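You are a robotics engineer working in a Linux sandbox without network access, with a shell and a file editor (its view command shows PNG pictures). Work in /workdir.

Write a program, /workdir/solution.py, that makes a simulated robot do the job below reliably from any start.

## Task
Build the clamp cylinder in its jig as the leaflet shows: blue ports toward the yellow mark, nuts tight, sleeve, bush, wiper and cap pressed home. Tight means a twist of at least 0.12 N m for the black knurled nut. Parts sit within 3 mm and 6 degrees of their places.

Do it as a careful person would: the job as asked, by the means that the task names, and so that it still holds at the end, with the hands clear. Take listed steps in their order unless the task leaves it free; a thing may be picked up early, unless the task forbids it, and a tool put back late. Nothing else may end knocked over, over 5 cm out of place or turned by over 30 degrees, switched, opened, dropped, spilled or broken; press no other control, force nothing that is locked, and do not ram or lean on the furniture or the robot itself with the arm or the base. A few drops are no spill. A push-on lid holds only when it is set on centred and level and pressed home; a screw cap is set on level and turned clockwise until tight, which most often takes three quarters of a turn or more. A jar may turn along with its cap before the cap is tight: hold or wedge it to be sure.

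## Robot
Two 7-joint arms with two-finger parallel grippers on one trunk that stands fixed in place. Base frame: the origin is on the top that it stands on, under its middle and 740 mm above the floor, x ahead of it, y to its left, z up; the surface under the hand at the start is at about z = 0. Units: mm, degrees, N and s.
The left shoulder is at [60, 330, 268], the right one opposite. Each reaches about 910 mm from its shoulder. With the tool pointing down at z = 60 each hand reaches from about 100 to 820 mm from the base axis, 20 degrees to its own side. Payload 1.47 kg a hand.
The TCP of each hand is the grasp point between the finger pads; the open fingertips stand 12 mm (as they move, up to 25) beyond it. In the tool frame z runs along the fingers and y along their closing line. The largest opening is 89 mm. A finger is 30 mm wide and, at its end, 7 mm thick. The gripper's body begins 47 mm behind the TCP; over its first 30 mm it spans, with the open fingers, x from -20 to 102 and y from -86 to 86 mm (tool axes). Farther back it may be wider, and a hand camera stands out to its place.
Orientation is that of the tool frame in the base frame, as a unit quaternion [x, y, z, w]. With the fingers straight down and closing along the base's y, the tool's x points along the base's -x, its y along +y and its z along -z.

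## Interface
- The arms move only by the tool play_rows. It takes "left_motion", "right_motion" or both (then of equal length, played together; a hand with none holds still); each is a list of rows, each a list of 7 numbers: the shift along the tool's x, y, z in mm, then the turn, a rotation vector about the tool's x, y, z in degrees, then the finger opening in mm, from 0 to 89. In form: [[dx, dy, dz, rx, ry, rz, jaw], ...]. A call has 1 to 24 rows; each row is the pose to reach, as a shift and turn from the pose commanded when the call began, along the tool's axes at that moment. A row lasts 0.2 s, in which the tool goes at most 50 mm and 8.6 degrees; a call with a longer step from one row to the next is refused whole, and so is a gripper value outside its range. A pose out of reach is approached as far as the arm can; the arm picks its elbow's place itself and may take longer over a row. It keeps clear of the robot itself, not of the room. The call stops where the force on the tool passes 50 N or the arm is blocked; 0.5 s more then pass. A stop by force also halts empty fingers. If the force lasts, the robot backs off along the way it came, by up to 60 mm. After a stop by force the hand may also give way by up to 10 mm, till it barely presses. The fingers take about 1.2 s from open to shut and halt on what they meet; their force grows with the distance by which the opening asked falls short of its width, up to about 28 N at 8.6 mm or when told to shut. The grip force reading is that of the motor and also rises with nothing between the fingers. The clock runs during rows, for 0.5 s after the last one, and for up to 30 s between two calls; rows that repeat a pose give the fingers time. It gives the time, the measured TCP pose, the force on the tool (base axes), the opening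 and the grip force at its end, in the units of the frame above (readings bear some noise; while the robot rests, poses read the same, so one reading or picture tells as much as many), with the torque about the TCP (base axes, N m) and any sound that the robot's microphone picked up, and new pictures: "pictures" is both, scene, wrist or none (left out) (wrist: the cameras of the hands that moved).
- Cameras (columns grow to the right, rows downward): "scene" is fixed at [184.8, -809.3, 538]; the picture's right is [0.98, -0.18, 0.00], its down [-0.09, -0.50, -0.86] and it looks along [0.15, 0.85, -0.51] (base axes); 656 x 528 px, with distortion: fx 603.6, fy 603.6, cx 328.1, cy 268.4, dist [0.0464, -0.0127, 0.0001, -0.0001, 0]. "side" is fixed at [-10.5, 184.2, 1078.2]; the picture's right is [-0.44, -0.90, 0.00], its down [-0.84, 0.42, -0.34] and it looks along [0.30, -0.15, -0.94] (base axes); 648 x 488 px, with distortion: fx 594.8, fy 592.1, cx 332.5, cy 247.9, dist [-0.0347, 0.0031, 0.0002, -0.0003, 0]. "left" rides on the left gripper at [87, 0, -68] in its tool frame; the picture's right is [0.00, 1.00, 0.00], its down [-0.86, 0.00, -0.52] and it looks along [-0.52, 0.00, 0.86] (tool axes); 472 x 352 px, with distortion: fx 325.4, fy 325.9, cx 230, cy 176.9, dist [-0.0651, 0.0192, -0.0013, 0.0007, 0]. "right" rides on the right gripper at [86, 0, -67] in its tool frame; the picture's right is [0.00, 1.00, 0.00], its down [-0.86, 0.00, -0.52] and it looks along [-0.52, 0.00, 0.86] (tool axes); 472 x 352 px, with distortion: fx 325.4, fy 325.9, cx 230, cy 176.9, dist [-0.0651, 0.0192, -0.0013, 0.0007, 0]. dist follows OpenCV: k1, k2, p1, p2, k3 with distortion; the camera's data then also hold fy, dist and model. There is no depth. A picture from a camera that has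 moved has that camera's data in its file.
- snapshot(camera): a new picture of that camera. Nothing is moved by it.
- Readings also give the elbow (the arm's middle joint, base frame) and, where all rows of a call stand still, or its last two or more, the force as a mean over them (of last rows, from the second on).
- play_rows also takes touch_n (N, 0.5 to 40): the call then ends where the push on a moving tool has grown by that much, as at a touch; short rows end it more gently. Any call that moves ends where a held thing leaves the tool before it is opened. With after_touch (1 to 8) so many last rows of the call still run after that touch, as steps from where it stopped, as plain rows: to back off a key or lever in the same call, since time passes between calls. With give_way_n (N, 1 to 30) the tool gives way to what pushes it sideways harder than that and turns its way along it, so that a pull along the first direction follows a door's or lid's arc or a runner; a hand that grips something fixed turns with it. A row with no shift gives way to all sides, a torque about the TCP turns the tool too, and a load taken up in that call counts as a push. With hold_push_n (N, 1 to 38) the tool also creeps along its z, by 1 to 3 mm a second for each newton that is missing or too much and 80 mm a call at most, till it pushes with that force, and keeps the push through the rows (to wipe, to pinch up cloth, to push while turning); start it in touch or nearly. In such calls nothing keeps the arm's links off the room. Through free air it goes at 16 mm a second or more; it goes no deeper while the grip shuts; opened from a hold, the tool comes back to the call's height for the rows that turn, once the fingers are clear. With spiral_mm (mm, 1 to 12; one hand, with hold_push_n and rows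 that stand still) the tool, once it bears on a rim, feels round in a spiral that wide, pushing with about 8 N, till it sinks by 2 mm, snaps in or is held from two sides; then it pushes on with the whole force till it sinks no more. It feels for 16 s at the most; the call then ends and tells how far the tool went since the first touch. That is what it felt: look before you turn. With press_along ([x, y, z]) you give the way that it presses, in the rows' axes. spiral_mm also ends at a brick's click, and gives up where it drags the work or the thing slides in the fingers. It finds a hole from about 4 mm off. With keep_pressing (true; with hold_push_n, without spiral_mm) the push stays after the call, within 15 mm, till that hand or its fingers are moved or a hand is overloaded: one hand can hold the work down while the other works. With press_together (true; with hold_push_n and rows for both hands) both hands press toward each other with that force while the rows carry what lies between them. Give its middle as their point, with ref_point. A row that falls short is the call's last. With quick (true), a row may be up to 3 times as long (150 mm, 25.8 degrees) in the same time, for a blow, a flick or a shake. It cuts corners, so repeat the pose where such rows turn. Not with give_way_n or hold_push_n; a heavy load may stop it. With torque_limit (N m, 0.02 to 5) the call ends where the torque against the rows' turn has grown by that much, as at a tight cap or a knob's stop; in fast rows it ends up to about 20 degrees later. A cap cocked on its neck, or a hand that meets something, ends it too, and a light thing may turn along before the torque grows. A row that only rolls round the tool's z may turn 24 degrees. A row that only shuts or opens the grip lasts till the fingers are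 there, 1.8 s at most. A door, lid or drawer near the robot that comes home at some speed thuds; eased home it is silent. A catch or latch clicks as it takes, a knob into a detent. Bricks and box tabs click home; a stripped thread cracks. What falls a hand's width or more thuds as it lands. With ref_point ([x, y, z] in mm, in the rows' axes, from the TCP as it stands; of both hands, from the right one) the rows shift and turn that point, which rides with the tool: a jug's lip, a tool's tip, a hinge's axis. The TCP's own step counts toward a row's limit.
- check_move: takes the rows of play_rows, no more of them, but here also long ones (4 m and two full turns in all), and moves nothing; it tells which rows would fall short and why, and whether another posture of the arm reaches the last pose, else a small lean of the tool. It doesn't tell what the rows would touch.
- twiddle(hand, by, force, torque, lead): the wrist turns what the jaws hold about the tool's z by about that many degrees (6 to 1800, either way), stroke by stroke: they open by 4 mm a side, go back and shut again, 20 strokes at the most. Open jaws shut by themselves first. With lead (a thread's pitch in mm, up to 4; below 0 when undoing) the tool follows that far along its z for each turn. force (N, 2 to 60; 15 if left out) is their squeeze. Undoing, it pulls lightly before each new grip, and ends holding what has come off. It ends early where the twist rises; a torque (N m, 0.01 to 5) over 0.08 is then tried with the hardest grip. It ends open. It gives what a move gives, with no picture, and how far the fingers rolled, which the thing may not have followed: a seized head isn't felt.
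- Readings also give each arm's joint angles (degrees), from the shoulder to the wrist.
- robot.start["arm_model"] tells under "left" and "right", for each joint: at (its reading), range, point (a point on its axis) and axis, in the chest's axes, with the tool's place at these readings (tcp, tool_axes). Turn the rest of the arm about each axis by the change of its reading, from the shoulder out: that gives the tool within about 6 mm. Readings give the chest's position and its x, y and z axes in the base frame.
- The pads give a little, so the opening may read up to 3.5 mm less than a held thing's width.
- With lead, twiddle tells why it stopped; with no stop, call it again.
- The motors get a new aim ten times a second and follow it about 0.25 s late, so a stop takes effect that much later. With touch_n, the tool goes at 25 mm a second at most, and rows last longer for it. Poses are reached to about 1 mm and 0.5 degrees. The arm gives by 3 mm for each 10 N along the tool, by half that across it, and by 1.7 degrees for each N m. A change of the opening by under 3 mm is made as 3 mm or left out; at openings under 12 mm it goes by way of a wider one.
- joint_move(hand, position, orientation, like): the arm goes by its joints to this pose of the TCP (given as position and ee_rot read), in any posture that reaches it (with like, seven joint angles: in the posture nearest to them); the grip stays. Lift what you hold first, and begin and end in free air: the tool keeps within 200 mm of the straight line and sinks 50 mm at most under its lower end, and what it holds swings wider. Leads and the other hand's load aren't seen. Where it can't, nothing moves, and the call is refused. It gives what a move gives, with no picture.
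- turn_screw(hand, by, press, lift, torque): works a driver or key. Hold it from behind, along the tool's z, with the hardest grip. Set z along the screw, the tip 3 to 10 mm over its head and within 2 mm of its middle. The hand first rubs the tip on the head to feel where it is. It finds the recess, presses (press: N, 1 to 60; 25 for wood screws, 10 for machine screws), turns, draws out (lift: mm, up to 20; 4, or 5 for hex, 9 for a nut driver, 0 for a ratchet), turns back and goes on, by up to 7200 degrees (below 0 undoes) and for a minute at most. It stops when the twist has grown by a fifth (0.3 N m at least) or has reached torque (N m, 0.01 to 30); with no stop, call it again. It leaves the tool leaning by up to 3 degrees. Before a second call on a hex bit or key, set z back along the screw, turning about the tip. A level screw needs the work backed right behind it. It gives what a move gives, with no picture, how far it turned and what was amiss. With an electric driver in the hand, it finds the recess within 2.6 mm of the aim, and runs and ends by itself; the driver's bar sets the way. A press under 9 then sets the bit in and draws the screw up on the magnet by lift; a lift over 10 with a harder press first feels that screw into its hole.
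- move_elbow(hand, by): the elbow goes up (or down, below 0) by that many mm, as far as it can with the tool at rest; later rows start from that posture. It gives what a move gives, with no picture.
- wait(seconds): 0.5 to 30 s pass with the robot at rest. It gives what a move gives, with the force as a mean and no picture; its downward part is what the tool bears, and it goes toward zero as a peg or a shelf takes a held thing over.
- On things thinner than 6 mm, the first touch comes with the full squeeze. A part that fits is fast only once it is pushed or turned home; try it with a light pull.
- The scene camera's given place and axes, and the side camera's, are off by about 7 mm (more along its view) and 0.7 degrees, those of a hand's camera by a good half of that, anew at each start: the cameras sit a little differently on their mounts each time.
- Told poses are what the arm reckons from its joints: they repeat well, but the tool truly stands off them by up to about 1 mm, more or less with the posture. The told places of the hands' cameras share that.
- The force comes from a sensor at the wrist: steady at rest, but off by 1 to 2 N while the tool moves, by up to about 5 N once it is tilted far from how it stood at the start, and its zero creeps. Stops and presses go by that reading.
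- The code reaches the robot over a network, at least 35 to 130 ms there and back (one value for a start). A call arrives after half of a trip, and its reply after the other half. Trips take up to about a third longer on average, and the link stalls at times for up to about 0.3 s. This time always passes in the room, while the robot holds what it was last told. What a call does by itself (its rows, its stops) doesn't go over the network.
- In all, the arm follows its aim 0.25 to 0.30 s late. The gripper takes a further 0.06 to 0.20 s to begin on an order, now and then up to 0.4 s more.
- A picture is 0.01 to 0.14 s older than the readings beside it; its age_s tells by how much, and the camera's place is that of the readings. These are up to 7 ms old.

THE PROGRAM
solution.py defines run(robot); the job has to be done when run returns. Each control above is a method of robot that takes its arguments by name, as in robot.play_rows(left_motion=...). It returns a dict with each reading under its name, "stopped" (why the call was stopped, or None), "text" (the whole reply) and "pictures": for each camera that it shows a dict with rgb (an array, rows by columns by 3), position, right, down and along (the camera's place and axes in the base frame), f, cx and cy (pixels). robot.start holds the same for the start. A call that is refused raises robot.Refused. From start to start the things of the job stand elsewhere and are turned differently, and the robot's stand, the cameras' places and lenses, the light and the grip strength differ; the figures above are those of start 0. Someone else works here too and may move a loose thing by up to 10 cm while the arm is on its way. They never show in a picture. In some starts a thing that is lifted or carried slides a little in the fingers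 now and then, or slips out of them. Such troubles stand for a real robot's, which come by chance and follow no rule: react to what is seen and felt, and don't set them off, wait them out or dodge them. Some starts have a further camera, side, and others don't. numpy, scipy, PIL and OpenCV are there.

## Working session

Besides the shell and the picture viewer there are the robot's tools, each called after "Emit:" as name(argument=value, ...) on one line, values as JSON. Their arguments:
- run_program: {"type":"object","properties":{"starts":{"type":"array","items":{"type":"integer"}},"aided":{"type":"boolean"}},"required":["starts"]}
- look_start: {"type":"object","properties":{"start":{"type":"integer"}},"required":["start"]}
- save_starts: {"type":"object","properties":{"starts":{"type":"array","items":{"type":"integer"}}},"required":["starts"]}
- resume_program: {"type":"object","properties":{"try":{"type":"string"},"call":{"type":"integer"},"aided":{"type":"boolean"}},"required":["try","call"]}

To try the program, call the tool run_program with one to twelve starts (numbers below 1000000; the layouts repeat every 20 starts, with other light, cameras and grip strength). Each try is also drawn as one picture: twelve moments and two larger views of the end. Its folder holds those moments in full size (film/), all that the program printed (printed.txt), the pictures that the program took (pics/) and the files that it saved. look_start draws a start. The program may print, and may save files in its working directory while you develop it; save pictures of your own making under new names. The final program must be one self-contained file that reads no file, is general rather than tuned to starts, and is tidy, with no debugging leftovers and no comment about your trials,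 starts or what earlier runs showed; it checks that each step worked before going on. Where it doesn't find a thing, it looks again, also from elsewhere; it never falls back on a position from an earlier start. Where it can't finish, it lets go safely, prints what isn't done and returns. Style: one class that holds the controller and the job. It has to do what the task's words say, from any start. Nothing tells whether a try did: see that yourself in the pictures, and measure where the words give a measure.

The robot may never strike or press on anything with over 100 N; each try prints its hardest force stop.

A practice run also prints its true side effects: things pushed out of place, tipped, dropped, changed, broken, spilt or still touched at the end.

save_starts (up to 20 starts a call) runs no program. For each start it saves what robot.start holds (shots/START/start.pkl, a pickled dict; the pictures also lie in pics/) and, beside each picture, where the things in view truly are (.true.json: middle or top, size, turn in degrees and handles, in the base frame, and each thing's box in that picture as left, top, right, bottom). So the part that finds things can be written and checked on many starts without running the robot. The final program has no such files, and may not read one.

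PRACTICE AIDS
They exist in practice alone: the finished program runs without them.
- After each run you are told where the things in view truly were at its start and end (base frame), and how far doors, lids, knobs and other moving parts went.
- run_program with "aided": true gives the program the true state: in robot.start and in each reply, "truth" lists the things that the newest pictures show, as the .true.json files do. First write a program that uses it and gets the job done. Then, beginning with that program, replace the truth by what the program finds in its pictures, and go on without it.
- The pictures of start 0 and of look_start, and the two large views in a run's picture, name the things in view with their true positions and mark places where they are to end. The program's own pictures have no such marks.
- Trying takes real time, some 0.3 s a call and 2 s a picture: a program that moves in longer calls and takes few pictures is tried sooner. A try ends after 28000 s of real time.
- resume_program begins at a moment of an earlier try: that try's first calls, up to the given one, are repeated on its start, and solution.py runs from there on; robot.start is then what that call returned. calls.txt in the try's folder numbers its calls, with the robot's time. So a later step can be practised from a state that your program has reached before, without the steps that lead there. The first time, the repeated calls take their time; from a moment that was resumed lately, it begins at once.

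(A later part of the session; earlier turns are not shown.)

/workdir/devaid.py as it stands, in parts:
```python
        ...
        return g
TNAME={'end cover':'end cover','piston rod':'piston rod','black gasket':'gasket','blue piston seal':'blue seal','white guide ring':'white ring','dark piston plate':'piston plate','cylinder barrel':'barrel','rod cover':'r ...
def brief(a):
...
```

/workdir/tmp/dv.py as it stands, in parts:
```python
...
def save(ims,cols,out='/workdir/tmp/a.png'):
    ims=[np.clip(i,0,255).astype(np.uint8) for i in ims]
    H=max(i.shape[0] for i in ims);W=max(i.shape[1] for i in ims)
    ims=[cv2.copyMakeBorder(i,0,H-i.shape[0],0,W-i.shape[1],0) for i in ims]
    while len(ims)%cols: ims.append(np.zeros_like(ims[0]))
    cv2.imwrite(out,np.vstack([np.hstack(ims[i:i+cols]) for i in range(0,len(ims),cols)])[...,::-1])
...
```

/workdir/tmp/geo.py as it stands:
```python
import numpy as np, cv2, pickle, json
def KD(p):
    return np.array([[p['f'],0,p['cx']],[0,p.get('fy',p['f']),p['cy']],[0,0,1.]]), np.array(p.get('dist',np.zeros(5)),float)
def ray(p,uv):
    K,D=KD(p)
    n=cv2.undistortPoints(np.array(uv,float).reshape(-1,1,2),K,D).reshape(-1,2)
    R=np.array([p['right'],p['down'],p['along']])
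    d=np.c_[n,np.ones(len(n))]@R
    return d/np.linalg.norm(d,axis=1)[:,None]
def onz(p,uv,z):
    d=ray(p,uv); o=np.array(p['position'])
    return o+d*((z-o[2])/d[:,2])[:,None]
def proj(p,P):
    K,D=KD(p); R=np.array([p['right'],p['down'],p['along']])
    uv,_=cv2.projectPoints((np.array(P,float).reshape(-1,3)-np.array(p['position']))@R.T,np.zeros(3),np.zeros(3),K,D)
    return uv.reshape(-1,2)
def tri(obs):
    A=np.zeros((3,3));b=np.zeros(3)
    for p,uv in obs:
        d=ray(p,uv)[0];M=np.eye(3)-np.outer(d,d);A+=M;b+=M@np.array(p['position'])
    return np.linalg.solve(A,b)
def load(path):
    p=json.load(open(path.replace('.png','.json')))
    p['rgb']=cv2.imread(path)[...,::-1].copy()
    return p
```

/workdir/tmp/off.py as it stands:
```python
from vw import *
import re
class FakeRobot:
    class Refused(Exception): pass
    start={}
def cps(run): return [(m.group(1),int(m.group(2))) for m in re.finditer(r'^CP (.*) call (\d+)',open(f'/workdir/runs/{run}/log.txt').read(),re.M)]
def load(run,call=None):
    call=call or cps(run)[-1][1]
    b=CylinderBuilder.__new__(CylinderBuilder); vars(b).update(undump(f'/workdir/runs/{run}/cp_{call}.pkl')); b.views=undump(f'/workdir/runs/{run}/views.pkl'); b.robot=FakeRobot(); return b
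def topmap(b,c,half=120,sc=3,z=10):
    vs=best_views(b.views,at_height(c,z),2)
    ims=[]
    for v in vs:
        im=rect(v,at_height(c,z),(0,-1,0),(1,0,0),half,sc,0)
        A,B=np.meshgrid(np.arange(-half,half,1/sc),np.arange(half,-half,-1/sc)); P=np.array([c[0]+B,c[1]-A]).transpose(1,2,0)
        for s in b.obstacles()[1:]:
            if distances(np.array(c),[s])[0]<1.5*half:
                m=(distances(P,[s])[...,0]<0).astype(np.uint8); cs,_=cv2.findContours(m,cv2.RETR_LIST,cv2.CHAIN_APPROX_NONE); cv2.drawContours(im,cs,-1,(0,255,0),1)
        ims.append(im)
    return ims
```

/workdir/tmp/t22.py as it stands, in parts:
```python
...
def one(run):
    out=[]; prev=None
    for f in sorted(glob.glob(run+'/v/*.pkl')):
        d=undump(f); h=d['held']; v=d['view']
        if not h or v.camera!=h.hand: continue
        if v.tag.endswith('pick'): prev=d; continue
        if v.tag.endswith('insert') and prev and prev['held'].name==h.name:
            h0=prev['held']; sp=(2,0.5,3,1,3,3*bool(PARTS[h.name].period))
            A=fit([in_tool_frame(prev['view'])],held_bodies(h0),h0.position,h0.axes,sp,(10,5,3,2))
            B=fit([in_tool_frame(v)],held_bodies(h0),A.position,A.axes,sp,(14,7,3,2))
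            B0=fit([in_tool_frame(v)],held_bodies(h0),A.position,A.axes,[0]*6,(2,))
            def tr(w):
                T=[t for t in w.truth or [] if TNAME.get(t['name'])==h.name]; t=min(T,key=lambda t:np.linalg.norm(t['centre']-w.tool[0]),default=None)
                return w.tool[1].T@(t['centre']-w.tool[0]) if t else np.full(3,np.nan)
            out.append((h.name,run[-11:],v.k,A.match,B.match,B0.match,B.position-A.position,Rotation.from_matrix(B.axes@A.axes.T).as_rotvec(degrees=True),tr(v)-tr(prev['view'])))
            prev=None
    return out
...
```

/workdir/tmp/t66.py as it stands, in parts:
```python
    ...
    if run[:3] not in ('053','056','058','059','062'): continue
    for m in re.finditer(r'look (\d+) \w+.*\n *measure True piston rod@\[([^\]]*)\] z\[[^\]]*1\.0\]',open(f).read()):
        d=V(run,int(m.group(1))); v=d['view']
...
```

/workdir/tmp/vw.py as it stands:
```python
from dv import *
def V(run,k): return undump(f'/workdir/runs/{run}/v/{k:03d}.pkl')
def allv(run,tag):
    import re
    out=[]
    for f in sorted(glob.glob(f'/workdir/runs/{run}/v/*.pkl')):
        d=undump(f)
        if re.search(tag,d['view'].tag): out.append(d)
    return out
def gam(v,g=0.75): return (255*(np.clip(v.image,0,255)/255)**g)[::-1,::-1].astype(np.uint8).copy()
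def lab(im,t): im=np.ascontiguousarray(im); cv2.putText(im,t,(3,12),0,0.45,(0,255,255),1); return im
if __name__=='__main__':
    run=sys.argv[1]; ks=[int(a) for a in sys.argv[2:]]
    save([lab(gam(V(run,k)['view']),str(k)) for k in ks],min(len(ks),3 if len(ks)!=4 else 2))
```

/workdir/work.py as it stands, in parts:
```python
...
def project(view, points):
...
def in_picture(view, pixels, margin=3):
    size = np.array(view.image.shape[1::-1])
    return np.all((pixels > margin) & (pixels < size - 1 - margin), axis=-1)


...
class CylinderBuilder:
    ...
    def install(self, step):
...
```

```bash
cd /workdir; for s in 22 38; do grep -n -A24 "SIGHT sleeve.* 1[5-8][0-9] ->" runs/063_start$s/log.txt | cut -c1-170 | grep -v feel | head -14; done; grep -l "SIGHT bush.* 1[5-8][0-9] ->" runs/*/log.txt; grep -h -A12 "SIGHT bush.* 1[5-8][0-9] ->" runs/*/log.txt | cut -c1-170; ls start0/pics; cat tmp/dv.py; cat tmp/rect.py | head -30
```

```text
402:    SIGHT sleeve v 79 m0.45 t0 [ 0.5 -0.7  0.2] true [-0.4 -0.6  1.5] 180 -> (False, 0)
403-  sits -> True cpu0.1
404-  press_home(sleeve, False) t692
405-    station([[[ 398.7 -102.2  105.6],arr,13.50,0],[[ 402.1 -102.2  105.6],arr,13.50,0],[[402.1 -98.7 105.6],arr,13.50,0],[[398.7 -98.7 105.6],arr,13.50,0]]) t692
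406-    station -> {position=[ 399.1 -102.4  105.6] opening=13.50 cost=0.08 hand=left} cpu0.1
409-      HEARD 710.0 snap
410-      STOPPED 711.6 play_rows stopped in row 3 (left hand): the held thing left the tool; the commanded pose is now the measured o
412-install(barrel) t714
413-CP barrel call 480 t 714.0
414-  fetch(barrel) t714
415-    orient(barrel@[ 371.1 -211.    28.8] z[0.0, 0.0, 1.0]) t714
416-    orient -> True cpu0.0
417-    choose_grasp(barrel@[ 371.1 -211.    28.8] z[0.0, 0.0, 1.0], fn) t714
418-    choose_grasp -> grasp(right yaw195 lean0 aside0 d5.0 o59 c0.0) cpu4.0
298:    SIGHT sleeve v 59 m0.31 t0 [-0.2 -0.2 -0.1] true [ 0.2 -0.   1.5] 180 -> (False, 0)
299-  sits -> True cpu0.2
300-  press_home(sleeve, False) t605
301-    station([[[551.5  48.3 105.6],arr,13.50,0],[[551.5  51.8 105.6],arr,13.50,0],[[548.   51.7 105.6],arr,13.50,0],[[548.   48.3 105.6],arr,13.50,0]]) t605
302-    station -> {position=[548.   52.1 105.6] opening=13.50 cost=0.11 hand=right} cpu0.1
305-      HEARD 626.0 snap
307-install(barrel) t630
308-CP barrel call 375 t 630.5
309-  fetch(barrel) t630
310-    orient(barrel@[637.2 157.3  27.5] z[-0.0, -0.0, 1.0]) t630
311-    orient -> True cpu0.0
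312-    choose_grasp(barrel@[637.2 157.3  27.5] z[-0.0, -0.0, 1.0], fn) t630
313-    choose_grasp -> grasp(left yaw165 lean0 aside0 d5.0 o59 c0.0) cpu3.3
314-    pick(barrel@[637.2 157.3  27.5] z[-0.0, -0.0, 1.0], grasp(left yaw165 lean0 aside0 d5.0 o59 c0.0)) t630
runs/063_start38/log.txt
    SIGHT bush v 175 m0.32 t1 [-0.1 -0.   5.9] true [ 118.2 -161.   -99.5] 180 -> None
    look_for(bush@[549.8  50.  111.5] z[0.0, 0.0, 1.0]) t1648
      search([549.8  50.  111.5], fn, [view0,view1,view2,view3]) t1648
          look 176 right 
        add_parts([view176], [[ 289.8 -210. ],[809.8 310. ]], [view0,view1,view2,view3], 0.90) t1652
          look_closer(gasket@[346.6 -11.5  20.6] z[-0.64, 0.3, 0.7]) t1652
              look 177 right 
          look_closer -> view177 cpu0.1
          measure False gasket@[346.6 -11.5  20.6] z[-0.64, 0.3, 0.7] m0.20 n66 err [99. 99. 99.]
          look_closer(gasket@[358.5  17.9  21.4] z[-0.65, 0.29, 0.71]) t1656
              look 178 right 
          look_closer -> view178 cpu0.2
          measure False gasket@[358.5  17.9  21.4] z[-0.65, 0.29, 0.71] m0.12 n68 err [99. 99. 99.]
000_left.json
000_left.png
000_right.json
000_right.png
000_scene.json
000_scene.png
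000_side.json
000_side.png
import sys,glob; sys.path.insert(0,'/workdir')
import work
from work import *
exec(open('/workdir/devaid.py').read())
np.set_printoptions(precision=2,suppress=True,linewidth=200)
def rect(v,o,ex,ey,half,sc=4,grid=10,gain=1.0):
    hx,hy=(half,half) if np.isscalar(half) else half
    A,B=np.meshgrid(np.arange(-hx,hx,1/sc),np.arange(hy,-hy,-1/sc))
    P=np.array(o,float)+A[...,None]*np.array(ex,float)+B[...,None]*np.array(ey,float)
    uv=project(v,P).astype(np.float32)
    im=np.clip(cv2.remap(v.image,uv[...,0],uv[...,1],cv2.INTER_CUBIC)*gain,0,255).astype(np.uint8)
    if grid:
        ov=im.copy()
        gx=range(-int(hx//grid)*grid,int(hx)+1,grid); gy=range(-int(hy//grid)*grid,int(hy)+1,grid)
        for g in gx: x=int(round((g+hx)*sc)); cv2.line(ov,(x,0),(x,im.shape[0]),(0,255,255),1)
        for g in gy: y=int(round((hy-g)*sc)); cv2.line(ov,(0,y),(im.shape[1],y),(0,255,255),1)
        im=cv2.addWeighted(im,0.75,ov,0.25,0)
        for g in gx: cv2.putText(im,str(g),(int((g+hx)*sc)-8,10),0,0.35,(255,255,0),1)
        for g in gy: cv2.putText(im,str(g),(0,int((hy-g)*sc)+4),0,0.35,(255,255,0),1)
    return im
def save(ims,cols,out='/workdir/tmp/a.png'):
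    ims=[np.clip(i,0,255).astype(np.uint8) for i in ims]
    H=max(i.shape[0] for i in ims);W=max(i.shape[1] for i in ims)
    ims=[cv2.copyMakeBorder(i,0,H-i.shape[0],0,W-i.shape[1],0) for i in ims]
    while len(ims)%cols: ims.append(np.zeros_like(ims[0]))
    cv2.imwrite(out,np.vstack([np.hstack(ims[i:i+cols]) for i in range(0,len(ims),cols)])[...,::-1])
def last(name,k=-1): return undump(sorted(glob.glob(f'/workdir/runs/*/{name}.pkl'))[k])
def draw(v,bodies,sc=3,crop=None,col=(0,255,0),gamma=0.8):
    im=(255*(np.clip(v.image,0,255)/255)**gamma).astype(np.uint8); im=cv2.resize(im,None,fx=sc,fy=sc,interpolation=cv2.INTER_CUBIC)
    allp=[]
    for c,_ in bodies:
        f,s,sh,n=outline(v,c,2.5); p=project(v,c[f]+sh[:,None]*(c[s]-c[f])); allp.append(p)
        for q in (p+0.5)*sc-0.5: cv2.circle(im,(int(round(q[0])),int(round(q[1]))),0 if sc<3 else 1,col,-1)
    if crop is not None:
        p=np.vstack(allp); lo=np.maximum(p.min(0)-crop,0)*sc; hi=np.maximum(p.max(0)+crop,1)*sc
        im=im[int(lo[1]):int(hi[1]),int(lo[0]):int(hi[0])]
    return im[::-1,::-1] if v.camera in HANDS else im
def sv(s): return undump(f'/workdir/data/s{s}.pkl')
import sys; sys.path.insert(0,'/workdir/tmp')
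from geo import *
def rect(p,o,ex,ey,half,sc=6,grid=10,gain=1.0):
    """picture on plane through o; ex -> right, ey -> up"""
    hx,hy=(half,half) if np.isscalar(half) else half
    a=np.arange(-hx,hx,1/sc); b=np.arange(hy,-hy,-1/sc)
    A,B=np.meshgrid(a,b)
    P=np.array(o,float)+A[...,None]*np.array(ex,float)+B[...,None]*np.array(ey,float)
    uv=proj(p,P).reshape(A.shape+(2,)).astype(np.float32)
    im=cv2.remap(p['rgb'],uv[...,0],uv[...,1],cv2.INTER_CUBIC)
    im=np.clip(im*gain,0,255).astype(np.uint8)
    if grid:
        ov=im.copy()
        for g in range(-int(hx//grid)*grid,int(hx)+1,grid):
            x=int(round((g+hx)*sc)); cv2.line(ov,(x,0),(x,im.shape[0]),(0,255,255),1); 
        for g in range(-int(hy//grid)*grid,int(hy)+1,grid):
            y=int(round((hy-g)*sc)); cv2.line(ov,(0,y),(im.shape[1],y),(0,255,255),1)
        im=cv2.addWeighted(im,0.7,ov,0.3,0)
        for g in range(-int(hx//grid)*grid,int(hx)+1,grid): cv2.putText(im,str(g),(int((g+hx)*sc)-8,10),0,0.35,(255,255,0),1)
        for g in range(-int(hy//grid)*grid,int(hy)+1,grid): cv2.putText(im,str(g),(0,int((hy-g)*sc)+4),0,0.35,(255,255,0),1)
    return im
def top(p,c,half,yaw=0,**k):
    a=np.radians(yaw)
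    return rect(p,c,[np.sin(a),-np.cos(a),0],[np.cos(a),np.sin(a),0],half,**k)
def save(ims,cols,out='/workdir/tmp/a.png'):
    H=max(i.shape[0] for i in ims);W=max(i.shape[1] for i in ims)
    ims=[cv2.copyMakeBorder(i,0,H-i.shape[0],0,W-i.shape[1],0) for i in ims]
    while len(ims)%cols: ims.append(np.zeros_like(ims[0]))
    cv2.imwrite(out,np.vstack([np.hstack(ims[i:i+cols]) for i in range(0,len(ims),cols)])[...,::-1])
```

```bash
cd /workdir; ls runs | head -12; ls runs/00[1-4]*/ | head -60; ls data | head -60
```

```text
002_start0
003_start0
004_start0
005_start0
006_start0
008_start0
008_start18
008_start3
009_start10
010_start10
011_start10
012_start10
runs/002_start0/:
calls.txt
film
film.png
pics
printed.txt
solution.py

runs/003_start0/:
calls.txt
film
film.png
pics
printed.txt
solution.py

runs/004_start0/:
calls.txt
film
film.png
pics
printed.txt
solution.py
insp.pkl
inv20.pkl
inv21.pkl
inv22.pkl
inv23.pkl
inv24.pkl
inv25.pkl
inv26.pkl
inv27.pkl
inv28.pkl
inv29.pkl
inv30.pkl
inv31.pkl
inv32.pkl
inv33.pkl
inv34.pkl
inv35.pkl
inv36.pkl
inv37.pkl
inv38.pkl
inv39.pkl
rods.pkl
s20.pkl
s21.pkl
s22.pkl
s23.pkl
s24.pkl
s25.pkl
s26.pkl
s27.pkl
s28.pkl
s29.pkl
s30.pkl
s31.pkl
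s32.pkl
s33.pkl
s34.pkl
s35.pkl
s36.pkl
s37.pkl
s38.pkl
s39.pkl
src_053
src_058
src_058b
src_059
src_062
src_063
src_ctx6
```

```bash
cd /workdir/tmp; cat > t63.py <<'E'
from off import *
import re
# crops of wiper views with truth tilt
rows=[]
for run in sorted(glob.glob('/workdir/runs/063_start*')):
    r=run.split('/')[-1]
    for f in sorted(glob.glob(run+'/v/*.pkl')):
        pass
log={}
ims=[]
for r,ks in (('063_start21',None),('063_start30',None),('063_start22',None)):
    txt=open(f'/workdir/runs/{r}/log.txt').read()
    a=txt.index('install(wiper)'); b=txt.index('install(cap)')
    for k in map(int,re.findall(r'look (\d+) ',txt[a:b])):
        d=V(r,k); v=d['view']
        T=[t for t in v.truth or [] if t['name']=='green wiper ring']
        if not T: continue
        t=T[0]; c=np.array(t['centre'],float); p=project(v,c)
        dist=np.linalg.norm(c-v.origin)
        if not in_picture(v,p[None],10)[0] or dist>260: continue
        h=int(18*v.focal[0]/dist)
        im=cv2.getRectSubPix(v.image.astype(np.float32),(2*h,2*h),tuple(map(float,p)))
        im=cv2.resize(im,(220,220),interpolation=cv2.INTER_CUBIC)
        im=(255*(np.clip(im,0,255)/255)**0.75)[::-1,::-1].astype(np.uint8)
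        el=np.degrees(np.arcsin((v.origin-c)[2]/dist))
        ims.append(lab(im,f'{r[-2:]}:{k} t{t["tilt"]:.0f} d{dist:.0f} e{el:.0f}'))
save(ims,6)
E
python3 t63.py
```

```text
(no output)
```

View /workdir/tmp/a.png

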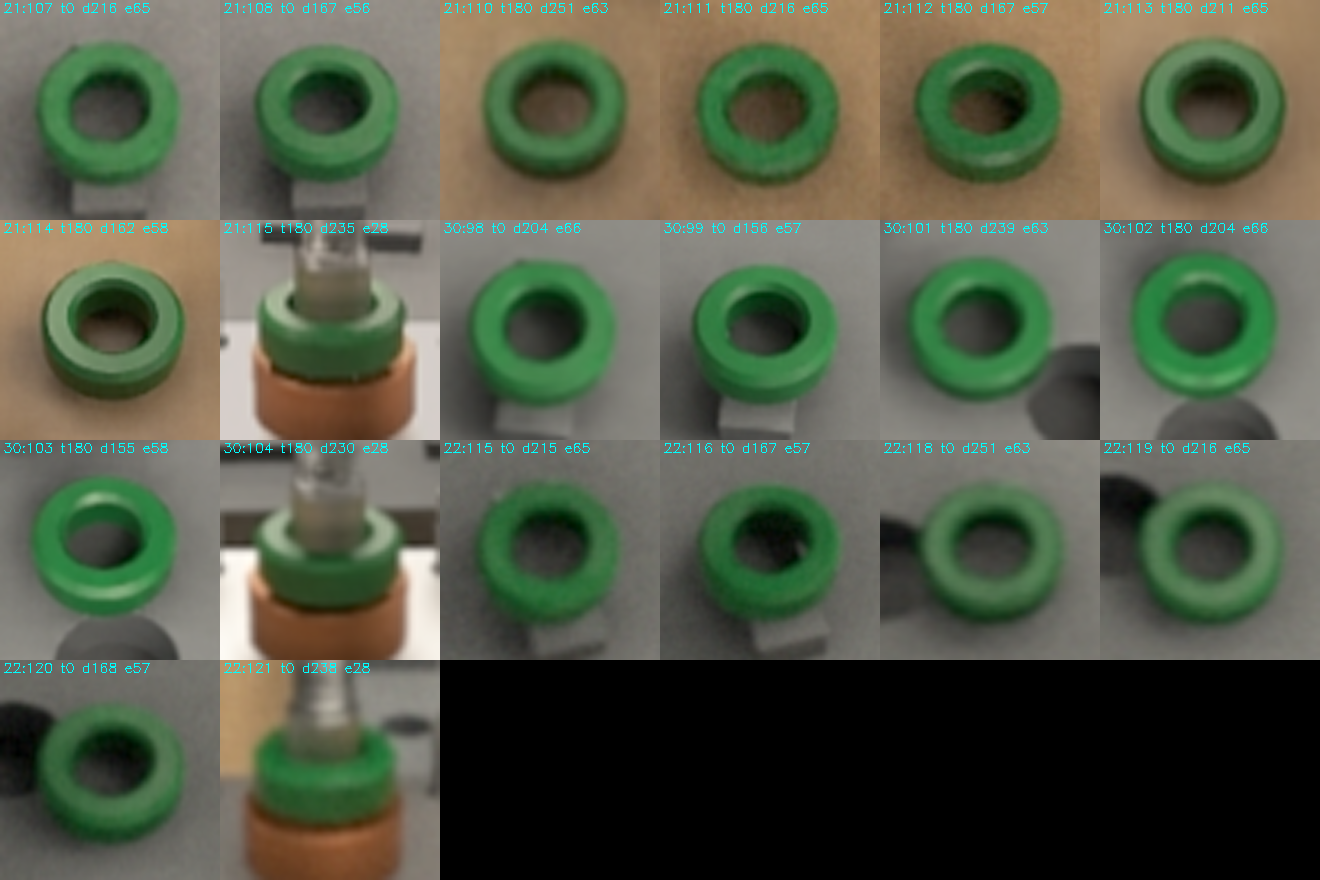

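```bash
cd /workdir; for r in 002 003 004 005 006; do echo $r; ls runs/${r}_start0/pics | grep png | tr '\n' ' '; echo; done; sed -n 1,301p src/50_planning.py
```

```text
002
000_left.png 000_right.png 000_scene.png 000_side.png 002_right.png 004_right.png 005_right.png 006_right.png 007_right.png 009_right.png 010_right.png 011_right.png 012_right.png 
003
000_left.png 000_right.png 000_scene.png 000_side.png 002_left.png 003_left.png 005_left.png 006_left.png 007_left.png 008_left.png 011_right.png 013_right.png 014_right.png 
004
000_left.png 000_right.png 000_scene.png 000_side.png 002_left.png 004_left.png 006_left.png 007_left.png 009_left.png 010_left.png 011_left.png 013_left.png 015_left.png 018_right.png 020_right.png 021_right.png 022_right.png 024_right.png 025_right.png 026_right.png 029_right.png 030_right.png 
005
000_left.png 000_right.png 000_scene.png 000_side.png 002_right.png 003_right.png 005_right.png 006_right.png 007_right.png 009_right.png 010_right.png 011_right.png 013_right.png 017_left.png 018_left.png 020_left.png 021_left.png 022_left.png 023_left.png 025_left.png 026_left.png 027_left.png 062_left.png 066_left.png 069_left.png 071_left.png 074_left.png 076_left.png 079_left.png 
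006
000_left.png 000_right.png 000_scene.png 000_side.png 004_right.png 007_right.png 009_right.png 012_right.png 014_right.png 016_right.png 018_right.png 021_right.png 023_right.png 024_right.png 025_right.png 026_right.png 028_right.png 029_right.png 030_right.png 031_right.png 032_right.png 
# ---------------------------------------------------------------- planning grips
#
# The hand always comes down and goes up vertically, so only its lowest pose has to be clear.

ROOMY = 6.0  # more clearance than this is of no further use
TIGHT = 1.5  # the least clearance to work with
LEANS = (0, 15, -15, 30, -30, -40, 50)

# How each part is held: the height of the pads' middle on it, its width there,
# how far the fingertips may reach beyond, and the opening that is asked for.
GRIPS = {
    "end cover": (95, 68, 14, 58),
    "gasket": (2, 52, 7.5, 26),
    "piston rod": (97, 12, 12, 0),
    "blue seal": (3, 39, 5.5, 31),
    "white ring": (3, 39, 5.5, 30),
    "piston plate": (3, 38, 5.5, 29),
    "sleeve": (7, 20, 5, 11),
    "barrel": (51, 47, 5, 38),
    "rod cover": (19, 58, 6.5, 49),
    "nut": (10, 16, 6.5, 7),
    "bush": (18, 26, 4, 17),
    "wiper": (5, 23, 3.5, 14),
    "cap": (10, 16, 5, 7),
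}
OTHER_GRIPS = {  # for parts that lie (0) or stand on their heads (-1)
    ("end cover", 0): (72, 49, 7, 40),
    ("piston rod", 0): (70, 12, 8, 0),
    ("rod cover", -1): (14, 58, 6.5, 49),
    ("bush", -1): (14, 26, 4, 17),
    ("cap", -1): (5, 16, 4, 7),
    ("nut", -1): (5, 16, 4, 7),
}


def shell(xs, ys, zs, gap):
    """Points on the faces of a box."""
    steps = [np.linspace(low, high, math.ceil(abs(high - low) / gap) + 1) for low, high in (xs, ys, zs)]
    points = box(*steps)
    return points[np.any((points == points.min(0)) | (points == points.max(0)), axis=1)]


GRIPPER_BODY = np.vstack([shell((-24, 32), (-56, 56), (-75, -45), 9), shell((-36, 36), (-56, 56), (-150, -75), 12),
                          shell((-61, -36), (-40, 40), (-126, -79), 12), shell((36, 70), (-19, 19), (-120, -76), 9),
                          shell((70, 115), (-19, 19), (-115, -63), 9),
                          *(circle(50, z, 20) for z in range(-165, -290, -20))])


def gripper_points(opening):
    """Points on the outside of the hand, in the tool frame."""
    pad, tip = opening / 2, finger_reach(opening)
    knuckle = 55 + 34 * opening / OPEN
    finger = [shell((-15, 15), (pad, pad + 8.2), (tip - 24, tip), 5),
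              shell((-15, 15), (pad + 1.8, pad + 8.2), (tip - 60, tip - 24), 6),
              shell((-9, 9), (pad + 8.2, pad + 14.3), (tip - 36, tip - 12), 6.2)]
    for share in np.linspace(0, 1, 7):
        outer, level = pad + 16 + share * (knuckle - pad - 16), (tip - 36) * (1 - share) - 48 * share
        finger.append(box(np.linspace(-17, 17, 5), np.linspace(pad + 8, outer, 4), [level]))
    finger = np.vstack(finger + [shell((-17, 17), (50, knuckle), (-90, -48), 11)])
    return np.vstack([finger, finger * [1, -1, 1], GRIPPER_BODY])


def clearance(points, positions, frames, solids, most=ROOMY):
    """How far the points stay off the solids in each pose; a gap above a solid counts threefold."""
    result = np.full(len(positions), most, np.float32)
    cloud = points.astype(np.float32) @ frames.transpose(0, 2, 1).astype(np.float32)
    cloud = (cloud + positions[:, None].astype(np.float32)).reshape(-1, 3)
    owner = np.repeat(np.arange(len(positions)), len(points))
    near = distances(positions, solids).min(0) < np.linalg.norm(points, axis=1).max() + most
    for solid in sorted(np.array(solids)[near].tolist(), key=lambda solid: -solid[7]):
        low = cloud[:, 2] < solid[7] + most / 3
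        if not low.all():
            cloud, owner = cloud[low], owner[low]
        gaps = np.maximum(distances(cloud, [solid])[:, 0], 3 * (cloud[:, 2] - solid[7]))
        np.minimum.at(result, owner[gaps < most], gaps[gaps < most])
    return result


def crowding(gaps):
    """The cost of working with so little clearance."""
    return np.where(gaps < TIGHT, np.inf, ((ROOMY - gaps) / 3) ** 2)


def grip_for(part):
    return OTHER_GRIPS.get((part.name, lie_of(part.axes)), GRIPS[part.name])


def closing_lines(part, spare):
    """(camera yaw, width) of the ways to close on a part; with `spare`, also rough ones askew."""
    width, kind = grip_for(part)[1], PARTS[part.name]
    if is_askew(part):
        offsets = (0, 20, -20) if spare else (0,)
        return [(bearing(part.axes[:, 2]) + turn + offset, width) for turn in (0, 180) for offset in offsets]
    if not lie_of(part.axes):
        turns = range(0, 360, 10 if spare and kind.height < 25 else 180)
        return [(bearing(part.axes[:, 2]) + turn, round(np.abs(heading(turn)) @ [width, kind.height, 0]))
                for turn in turns]
    first = bearing(part.axes[:, 0]) + 45 * (part.name == "end cover")
    return [(first + turn, width) for turn in range(0, 360, kind.period or 15)]


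def grip_point(part):
    """Where the pads' middle is to be; an end cover that lies is taken by its upper tie rods."""
    point = part.position + part.axes[:, 2] * (grip_for(part)[0] - PARTS[part.name].height / 2)
    return point + UP * 22 * (part.name == "end cover" and not lie_of(part.axes))


def grasp_pose(part, grasp):
    """The tool's pose that takes the part, as it lies, with that grasp."""
    axes = tool_axes(grasp.yaw, grasp.lean)
    return grip_point(part) - axes @ [grasp.aside, 0, finger_reach(grasp.closed) - grasp.depth], axes


def list_grasps(part, floors, solids, spare=False):
    """All ways to take a part that keep the hand clear of the solids, the best first."""
    point, (_, usual, deepest, squeeze) = grip_point(part), grip_for(part)
    height = point[2] - ground_under(point, floors)
    flat = height < 5 and not is_askew(part)  # the fingertips have to go right down to the ground
    asides = (0, 6, -6, 10, -10) + (13, -13) * spare
    grasps = []
    for yaw, width in closing_lines(part, spare):
        closed = squeeze if part.name == "gasket" else width
        for lean, aside in itertools.product([0] if flat else LEANS, asides):
            rise, fall = math.sin(math.radians(lean)), math.cos(math.radians(lean))
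            most = min(deepest, (height - 2 - 15 * abs(rise) - aside * rise) / fall)
            cost = abs(lean) / 30 + (aside / 9) ** 2 + (width - usual) / 3
            grasps += [Record(yaw=yaw, lean=lean, aside=aside, depth=depth, width=width, closed=closed, flat=flat,
                              opening=width + 2 * gap, cost=cost + (deepest - depth) / deepest)
                       for depth in {most, min(most, 3.5)} if flat or depth >= 2.5 for gap in (6, 3)]
    for grasp in grasps:
        grasp.position, grasp.axes = grasp_pose(part, grasp)
    for opening, closed in {(grasp.opening, grasp.closed) for grasp in grasps}:
        group = [grasp for grasp in grasps if (grasp.opening, grasp.closed) == (opening, closed)]
        poses = np.array([g.position for g in group]), np.array([g.axes for g in group])
        gaps = np.minimum(clearance(gripper_points(opening), *poses, solids + solids_of(part)),
                          clearance(gripper_points(closed)[:-len(GRIPPER_BODY)], *poses, solids))
        for grasp, cost in zip(group, crowding(gaps)):
            grasp.cost += cost
    return sorted((grasp for grasp in grasps if np.isfinite(grasp.cost)), key=lambda grasp: grasp.cost)


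def held_as(part, position, axes, width):
    """A part as the tool at that pose holds it: in the tool frame."""
    return Record(name=part.name, position=axes.T @ (part.position - position), axes=axes.T @ part.axes,
                  width=width, either_end=part.either_end)


def frames_for(held, direction, yaws):
    """Tool frames that point the held part's axis upward (1), downward (-1) or level (0).

    The closing line stays level, across each of the yaws.
    """
    axis = held.axes[:, 2]
    if abs(axis[1]) > (0.2 if direction else 0.95):
        leans = [] if direction else [0, 15, -15]
    else:
        upright = math.degrees(math.atan2(axis[0], -axis[2]))
        leans = [wrap(upright + turn) for turn in {1: [0], -1: [180], 0: [90, -90]}[direction]]
    return [tool_axes(yaw, lean) for lean in leans if abs(lean) < 105 for yaw in yaws]


def next_lies(name, lie):
    """The lies in which to set a part down that lay so, the best first: each is a step nearer to its seat."""
    if PARTS[name].is_ring:
        return [1]
    if lie == 0:
        return [1, 0] if PARTS[name].radius > 20 else [0, 1]
    return [1, 0] if lie > 0 else [0, -1]


def squared(axes, held, seat):
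    """The tool axes nearest to the given ones that hold the part square to its seat."""
    if PARTS[held.name].period:
        return seat.axes @ held.axes.T
    return Rotation.align_vectors(UP, axes @ held.axes[:, 2])[0].as_matrix() @ axes


def list_releases(held, frames, middle, solids, drops):
    """Ways to let go of the held part over a place, each as low as the hand stays clear, the best first."""
    if not frames:
        return []
    frames = np.array(frames)
    positions = middle - frames @ held.position
    opening = (GRIPS["gasket"][1] if held.name == "gasket" else round(held.width) + 1) + 7
    points = np.vstack([gripper_points(opening), gripper_points(held.width)[:-len(GRIPPER_BODY)]])
    costs = np.array([crowding(clearance(points, positions + UP * drop, frames, solids)) + drop / 6 for drop in drops])
    costs += 1.5 * np.maximum(-frames[:, 2, 0] - 0.5, 0)  # the camera had better not hang low
    releases = [Record(position=position + UP * drops[k], axes=axes, drop=drops[k], cost=cost[k], opening=opening)
                for position, axes, cost, k in zip(positions, frames, costs.T, costs.argmin(0))]
    return sorted((release for release in releases if np.isfinite(release.cost)), key=lambda r: r.cost)


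def list_drags(part, path, solids):
    """Ways to draw a low part that far along the bench, with the shut fingers pressing on its top."""
    kind, fingers = PARTS[part.name], gripper_points(0)
    hull = cylinder(kind.radius * (1.3 if kind.period else 1), -kind.height / 2, kind.height / 2, 12) @ part.axes.T
    shifts = np.linspace(0, 1, 8)[:, None] * path
    gaps = clearance(hull, part.position + shifts, np.array([np.eye(3)] * len(shifts)), solids[1:])
    if gaps.min() < min(gaps[0], 3) - 1 or (lie_of(part.axes) and kind.height > 30):
        return []
    rolling = 0 if lie_of(part.axes) else 2 * np.linalg.norm(np.cross(unit(path), part.axes[:, 2]))
    drags = []
    for turn, lean in itertools.product(range(0, 360, 90), LEANS):
        axes = tool_axes(bearing(path) + turn, lean)
        position = part.position - axes @ [-15 * np.sign(lean), 0, finger_reach(0)]
        gap = clearance(fingers, position + shifts, np.array([axes] * len(shifts)), solids[1:]).min()
        drags.append(Record(position=position, axes=axes, path=path, cost=crowding(gap) + abs(lean) / 30 + rolling))
    return [drag for drag in drags if np.isfinite(drag.cost)]


HAND_CORNERS = np.vstack([box((-15, 15), (-50, 50), [20]), box((-20, 20), (-85, 85), (-40, -90)),
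                          box((-60, 115), (-20, 20), (-65, -120)), box((-36, 36), (-55, 55), [-150])])


def postures_for(arm, positions, frames, seeds=None):
    """Joint angles for each pose, their cost (inf where the robot is in its own way) and the joints' places."""
    angles, costs, joints = inverse_kinematics(arm, positions, frames, seeds)
    hand = HAND_CORNERS @ frames.transpose(0, 2, 1) + positions[:, None]
    wrist = np.concatenate([joints[:, 5:], joints[:, 6:] - 97 * frames[:, None, :, 2]], 1)
    columns = arm.point[0, :2], arm.point[0, :2] * [1, -1]
    for points, column, least in ((hand, columns[0], 72), (hand, columns[1], 135), (wrist, columns[1], 205)):
        spare = np.linalg.norm(points[..., :2] - column, axis=2).min(1) - least
        costs = np.where(spare < 0, np.inf, costs + np.maximum(30 - spare, 0) / 15)
    stretch = np.linalg.norm(joints[:, 5] - joints[:, 1], axis=1)
    return angles, costs + np.maximum(stretch - 580, 0) / 40 + np.maximum(-30 - angles[:, 5], 0) / 15, joints


def reach_costs(arm, stations, solids):
    """How hard it is for an arm to work at each station and a little above it, and its postures there."""
    positions, frames = np.array([s.position for s in stations]), np.array([s.axes for s in stations])
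    angles, costs, joints = postures_for(arm, positions, frames)
    costs = np.maximum(costs, postures_for(arm, positions + UP * 70, frames, angles)[1])
    links = np.concatenate([joints[:, 3:-1] + share * np.diff(joints[:, 3:], axis=1) for share in (0, 0.3, 0.6)], 1)
    gaps = np.maximum(distances(links, solids), links[..., 2:] - np.array(solids)[:, 7]).min((1, 2))
    return np.where(gaps < 62, np.inf, costs), angles


# ---------------------------------------------------------------- the leaflet's steps

def make_step(name, foot, entry, fall=0, least_fall=0, slack=4.5, pressed=False):
    """A part's foot comes to rest at `foot` and first meets the work at `entry`.

    It may slide down the last `fall` mm by itself, where the hand can't follow,
    and counts as gone in where the hand stops less than `slack` above its goal.
    """
    drops = tuple(range(least_fall, fall + 1, 2))
    return Record(name=name, foot=foot, entry=entry, drops=drops, slack=slack, pressed=pressed)


TIE_ROD_TOP, ROD_TOP = 127, 154
NUT_CAUGHT = 128.0  # the middle of a nut that rests on the start of its thread
STEPS = [
    make_step("end cover", 10, 22),
    make_step("gasket", 30, TIE_ROD_TOP, 50),
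    make_step("piston rod", 27, TIE_ROD_TOP, slack=10),
    make_step("blue seal", 44, ROD_TOP, 56),
    make_step("white ring", 50, ROD_TOP, 56),
    make_step("piston plate", 56, ROD_TOP, 56),
    make_step("sleeve", 62.5, ROD_TOP, 56, pressed=True),
    make_step("barrel", 34, ROD_TOP, 16),
    make_step("gasket", 90, ROD_TOP, 16),
    make_step("rod cover", 85, ROD_TOP),
    *[make_step("nut", 112, TIE_ROD_TOP, 2, least_fall=2, slack=8)] * 4,
    make_step("bush", 100, ROD_TOP, 30, pressed=True),
    make_step("wiper", 123, ROD_TOP, 16, slack=13, pressed=True),
    make_step("cap", 141, ROD_TOP, 4, slack=6, pressed=True),
]

# Where to try next when a part is held up: toward the camera, and along the closing line.
FEELS = ((1.3, 0), (-1.3, 0), (0, 1.2), (0, -1.2), (2.6, 0), (-2.6, 0), (1.4, 1.4), (-1.4, -1.4), (1.4, -1.4),
         (-1.4, 1.4), (0, 2.4), (0, -2.4), (3.8, 0), (-3.8, 0))


def find_seated(view, step, home, home_axes):
    """The pose in which the view shows the step's part at or over its place, and whether it is amiss; or None."""
    kind, is_nut = PARTS[step.name], step.name == "nut"

    def best(guesses, spread):
        return max((fit_part([view], step.name, home + shift, axes, spread) for shift, axes in guesses),
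                   key=lambda found: found.match)

    rises = (0, NUT_CAUGHT - home[2]) if is_nut else (0,)
    found = best([(UP * rise, home_axes) for rise in rises], (1, 1, 0.7, 1, 1, 2 * bool(kind.period)))
    if kind.is_ring and not step.pressed:
        hangs = [(10, 4.5, 3)] if step.name == "gasket" else [(24, 7, 1.5), (9, 4, 0.5)]
        cocked = best([(UP * rise + off * heading(low), lying(low, tilt - 90))
                       for tilt, rise, off in hangs for low in range(0, 360, 45)], (1.5, 1.5, 1.5, 4, 4, 0))
        found = cocked if cocked.match > found.match + 0.1 and cocked.tilt > 5 else found
    if not shows_in_place(view, found):
        most = min(step.entry - step.foot + 4, view.origin[2] - home[2] - 40)  # seen edge on, any line would fit
        found = best([(UP * rise, home_axes) for rise in np.arange(6, max(most, 7), 4)],
                     (2, 2, 1.5, 3, 3, 3 * bool(kind.period)))
        is_threaded = found.position[2] - kind.height / 2 < step.entry - 10
        found.amiss = not (step.pressed and is_threaded)  # the press takes it the rest of the way
        return found if shows_in_place(view, found) and (found.match > 0.6 or not found.amiss) else None
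    uncaught = is_nut and found.position[2] < (NUT_CAUGHT + home[2]) / 2
    turned_away = kind.period > 0 and shows_mark([view], found, found.axes) is False
    found.amiss = uncaught or turned_away
    return found
```

```bash
cd /workdir/tmp; cat > t64.py <<'E'
from off import *
import re
want={'blue piston seal':26,'white guide ring':26,'dark piston plate':26,'black gasket':32,'cylinder barrel':42}
best={}
for run in sorted(glob.glob('/workdir/runs/063_start*')):
    r=run.split('/')[-1]
    txt=open(run+'/log.txt').read()
    for m in re.finditer(r'look (\d+) \w+ .*\n +measure True (blue seal|white ring|piston plate|gasket|barrel)',txt):
        k=int(m.group(1)); d=V(r,k); v=d['view']
        for t in v.truth or []:
            if TNAME.get(t['name'])!=m.group(2): continue
            c=np.array(t['centre'],float); p=project(v,c); dist=np.linalg.norm(c-v.origin)
            if not in_picture(v,p[None],40)[0] or dist>200 or 10<t['tilt']<170: continue
            h=int(want[t['name']]*v.focal[0]/dist)
            im=cv2.getRectSubPix(v.image.astype(np.float32),(2*h,2*h),tuple(map(float,p)))
            im=cv2.resize(im,(200,200),interpolation=cv2.INTER_CUBIC)
            im=(255*(np.clip(im,0,255)/255)**(0.5 if 'dark' in t['name'] or 'black' in t['name'] else 0.9))[::-1,::-1].astype(np.uint8)
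            best.setdefault((t['name'],t['tilt']>90),{})[r]=lab(im,f'{r[-2:]}:{k} t{t["tilt"]:.0f}')
ims=[]
for n in want:
    inv=best.get((n,True),{}); up=best.get((n,False),{})
    rs=[r for r in inv if r in up][:3]
    row=[x for r in rs for x in (up[r],inv[r])]
    ims+=row+[np.zeros((200,200,3),np.uint8)]*(6-len(row))
save(ims,6)
E
python3 t64.py; cd ..; python3 - <<'E'
import cv2,glob,numpy as np
fs=sorted(glob.glob('/workdir/runs/002_start0/pics/0*_right.png'))[1:]+sorted(glob.glob('/workdir/runs/003_start0/pics/0*.png'))[4:]
ims=[cv2.resize(cv2.imread(f),(236,176)) for f in fs]
for i,f in zip(ims,fs): cv2.putText(i,f[14:17]+f[29:36],(2,12),0,0.45,(0,255,255),1)
while len(ims)%6: ims.append(np.zeros_like(ims[0]))
cv2.imwrite('/workdir/tmp/b.png',np.vstack([np.hstack(ims[i:i+6]) for i in range(0,len(ims),6)]))
E
```

```text
(no output)
```

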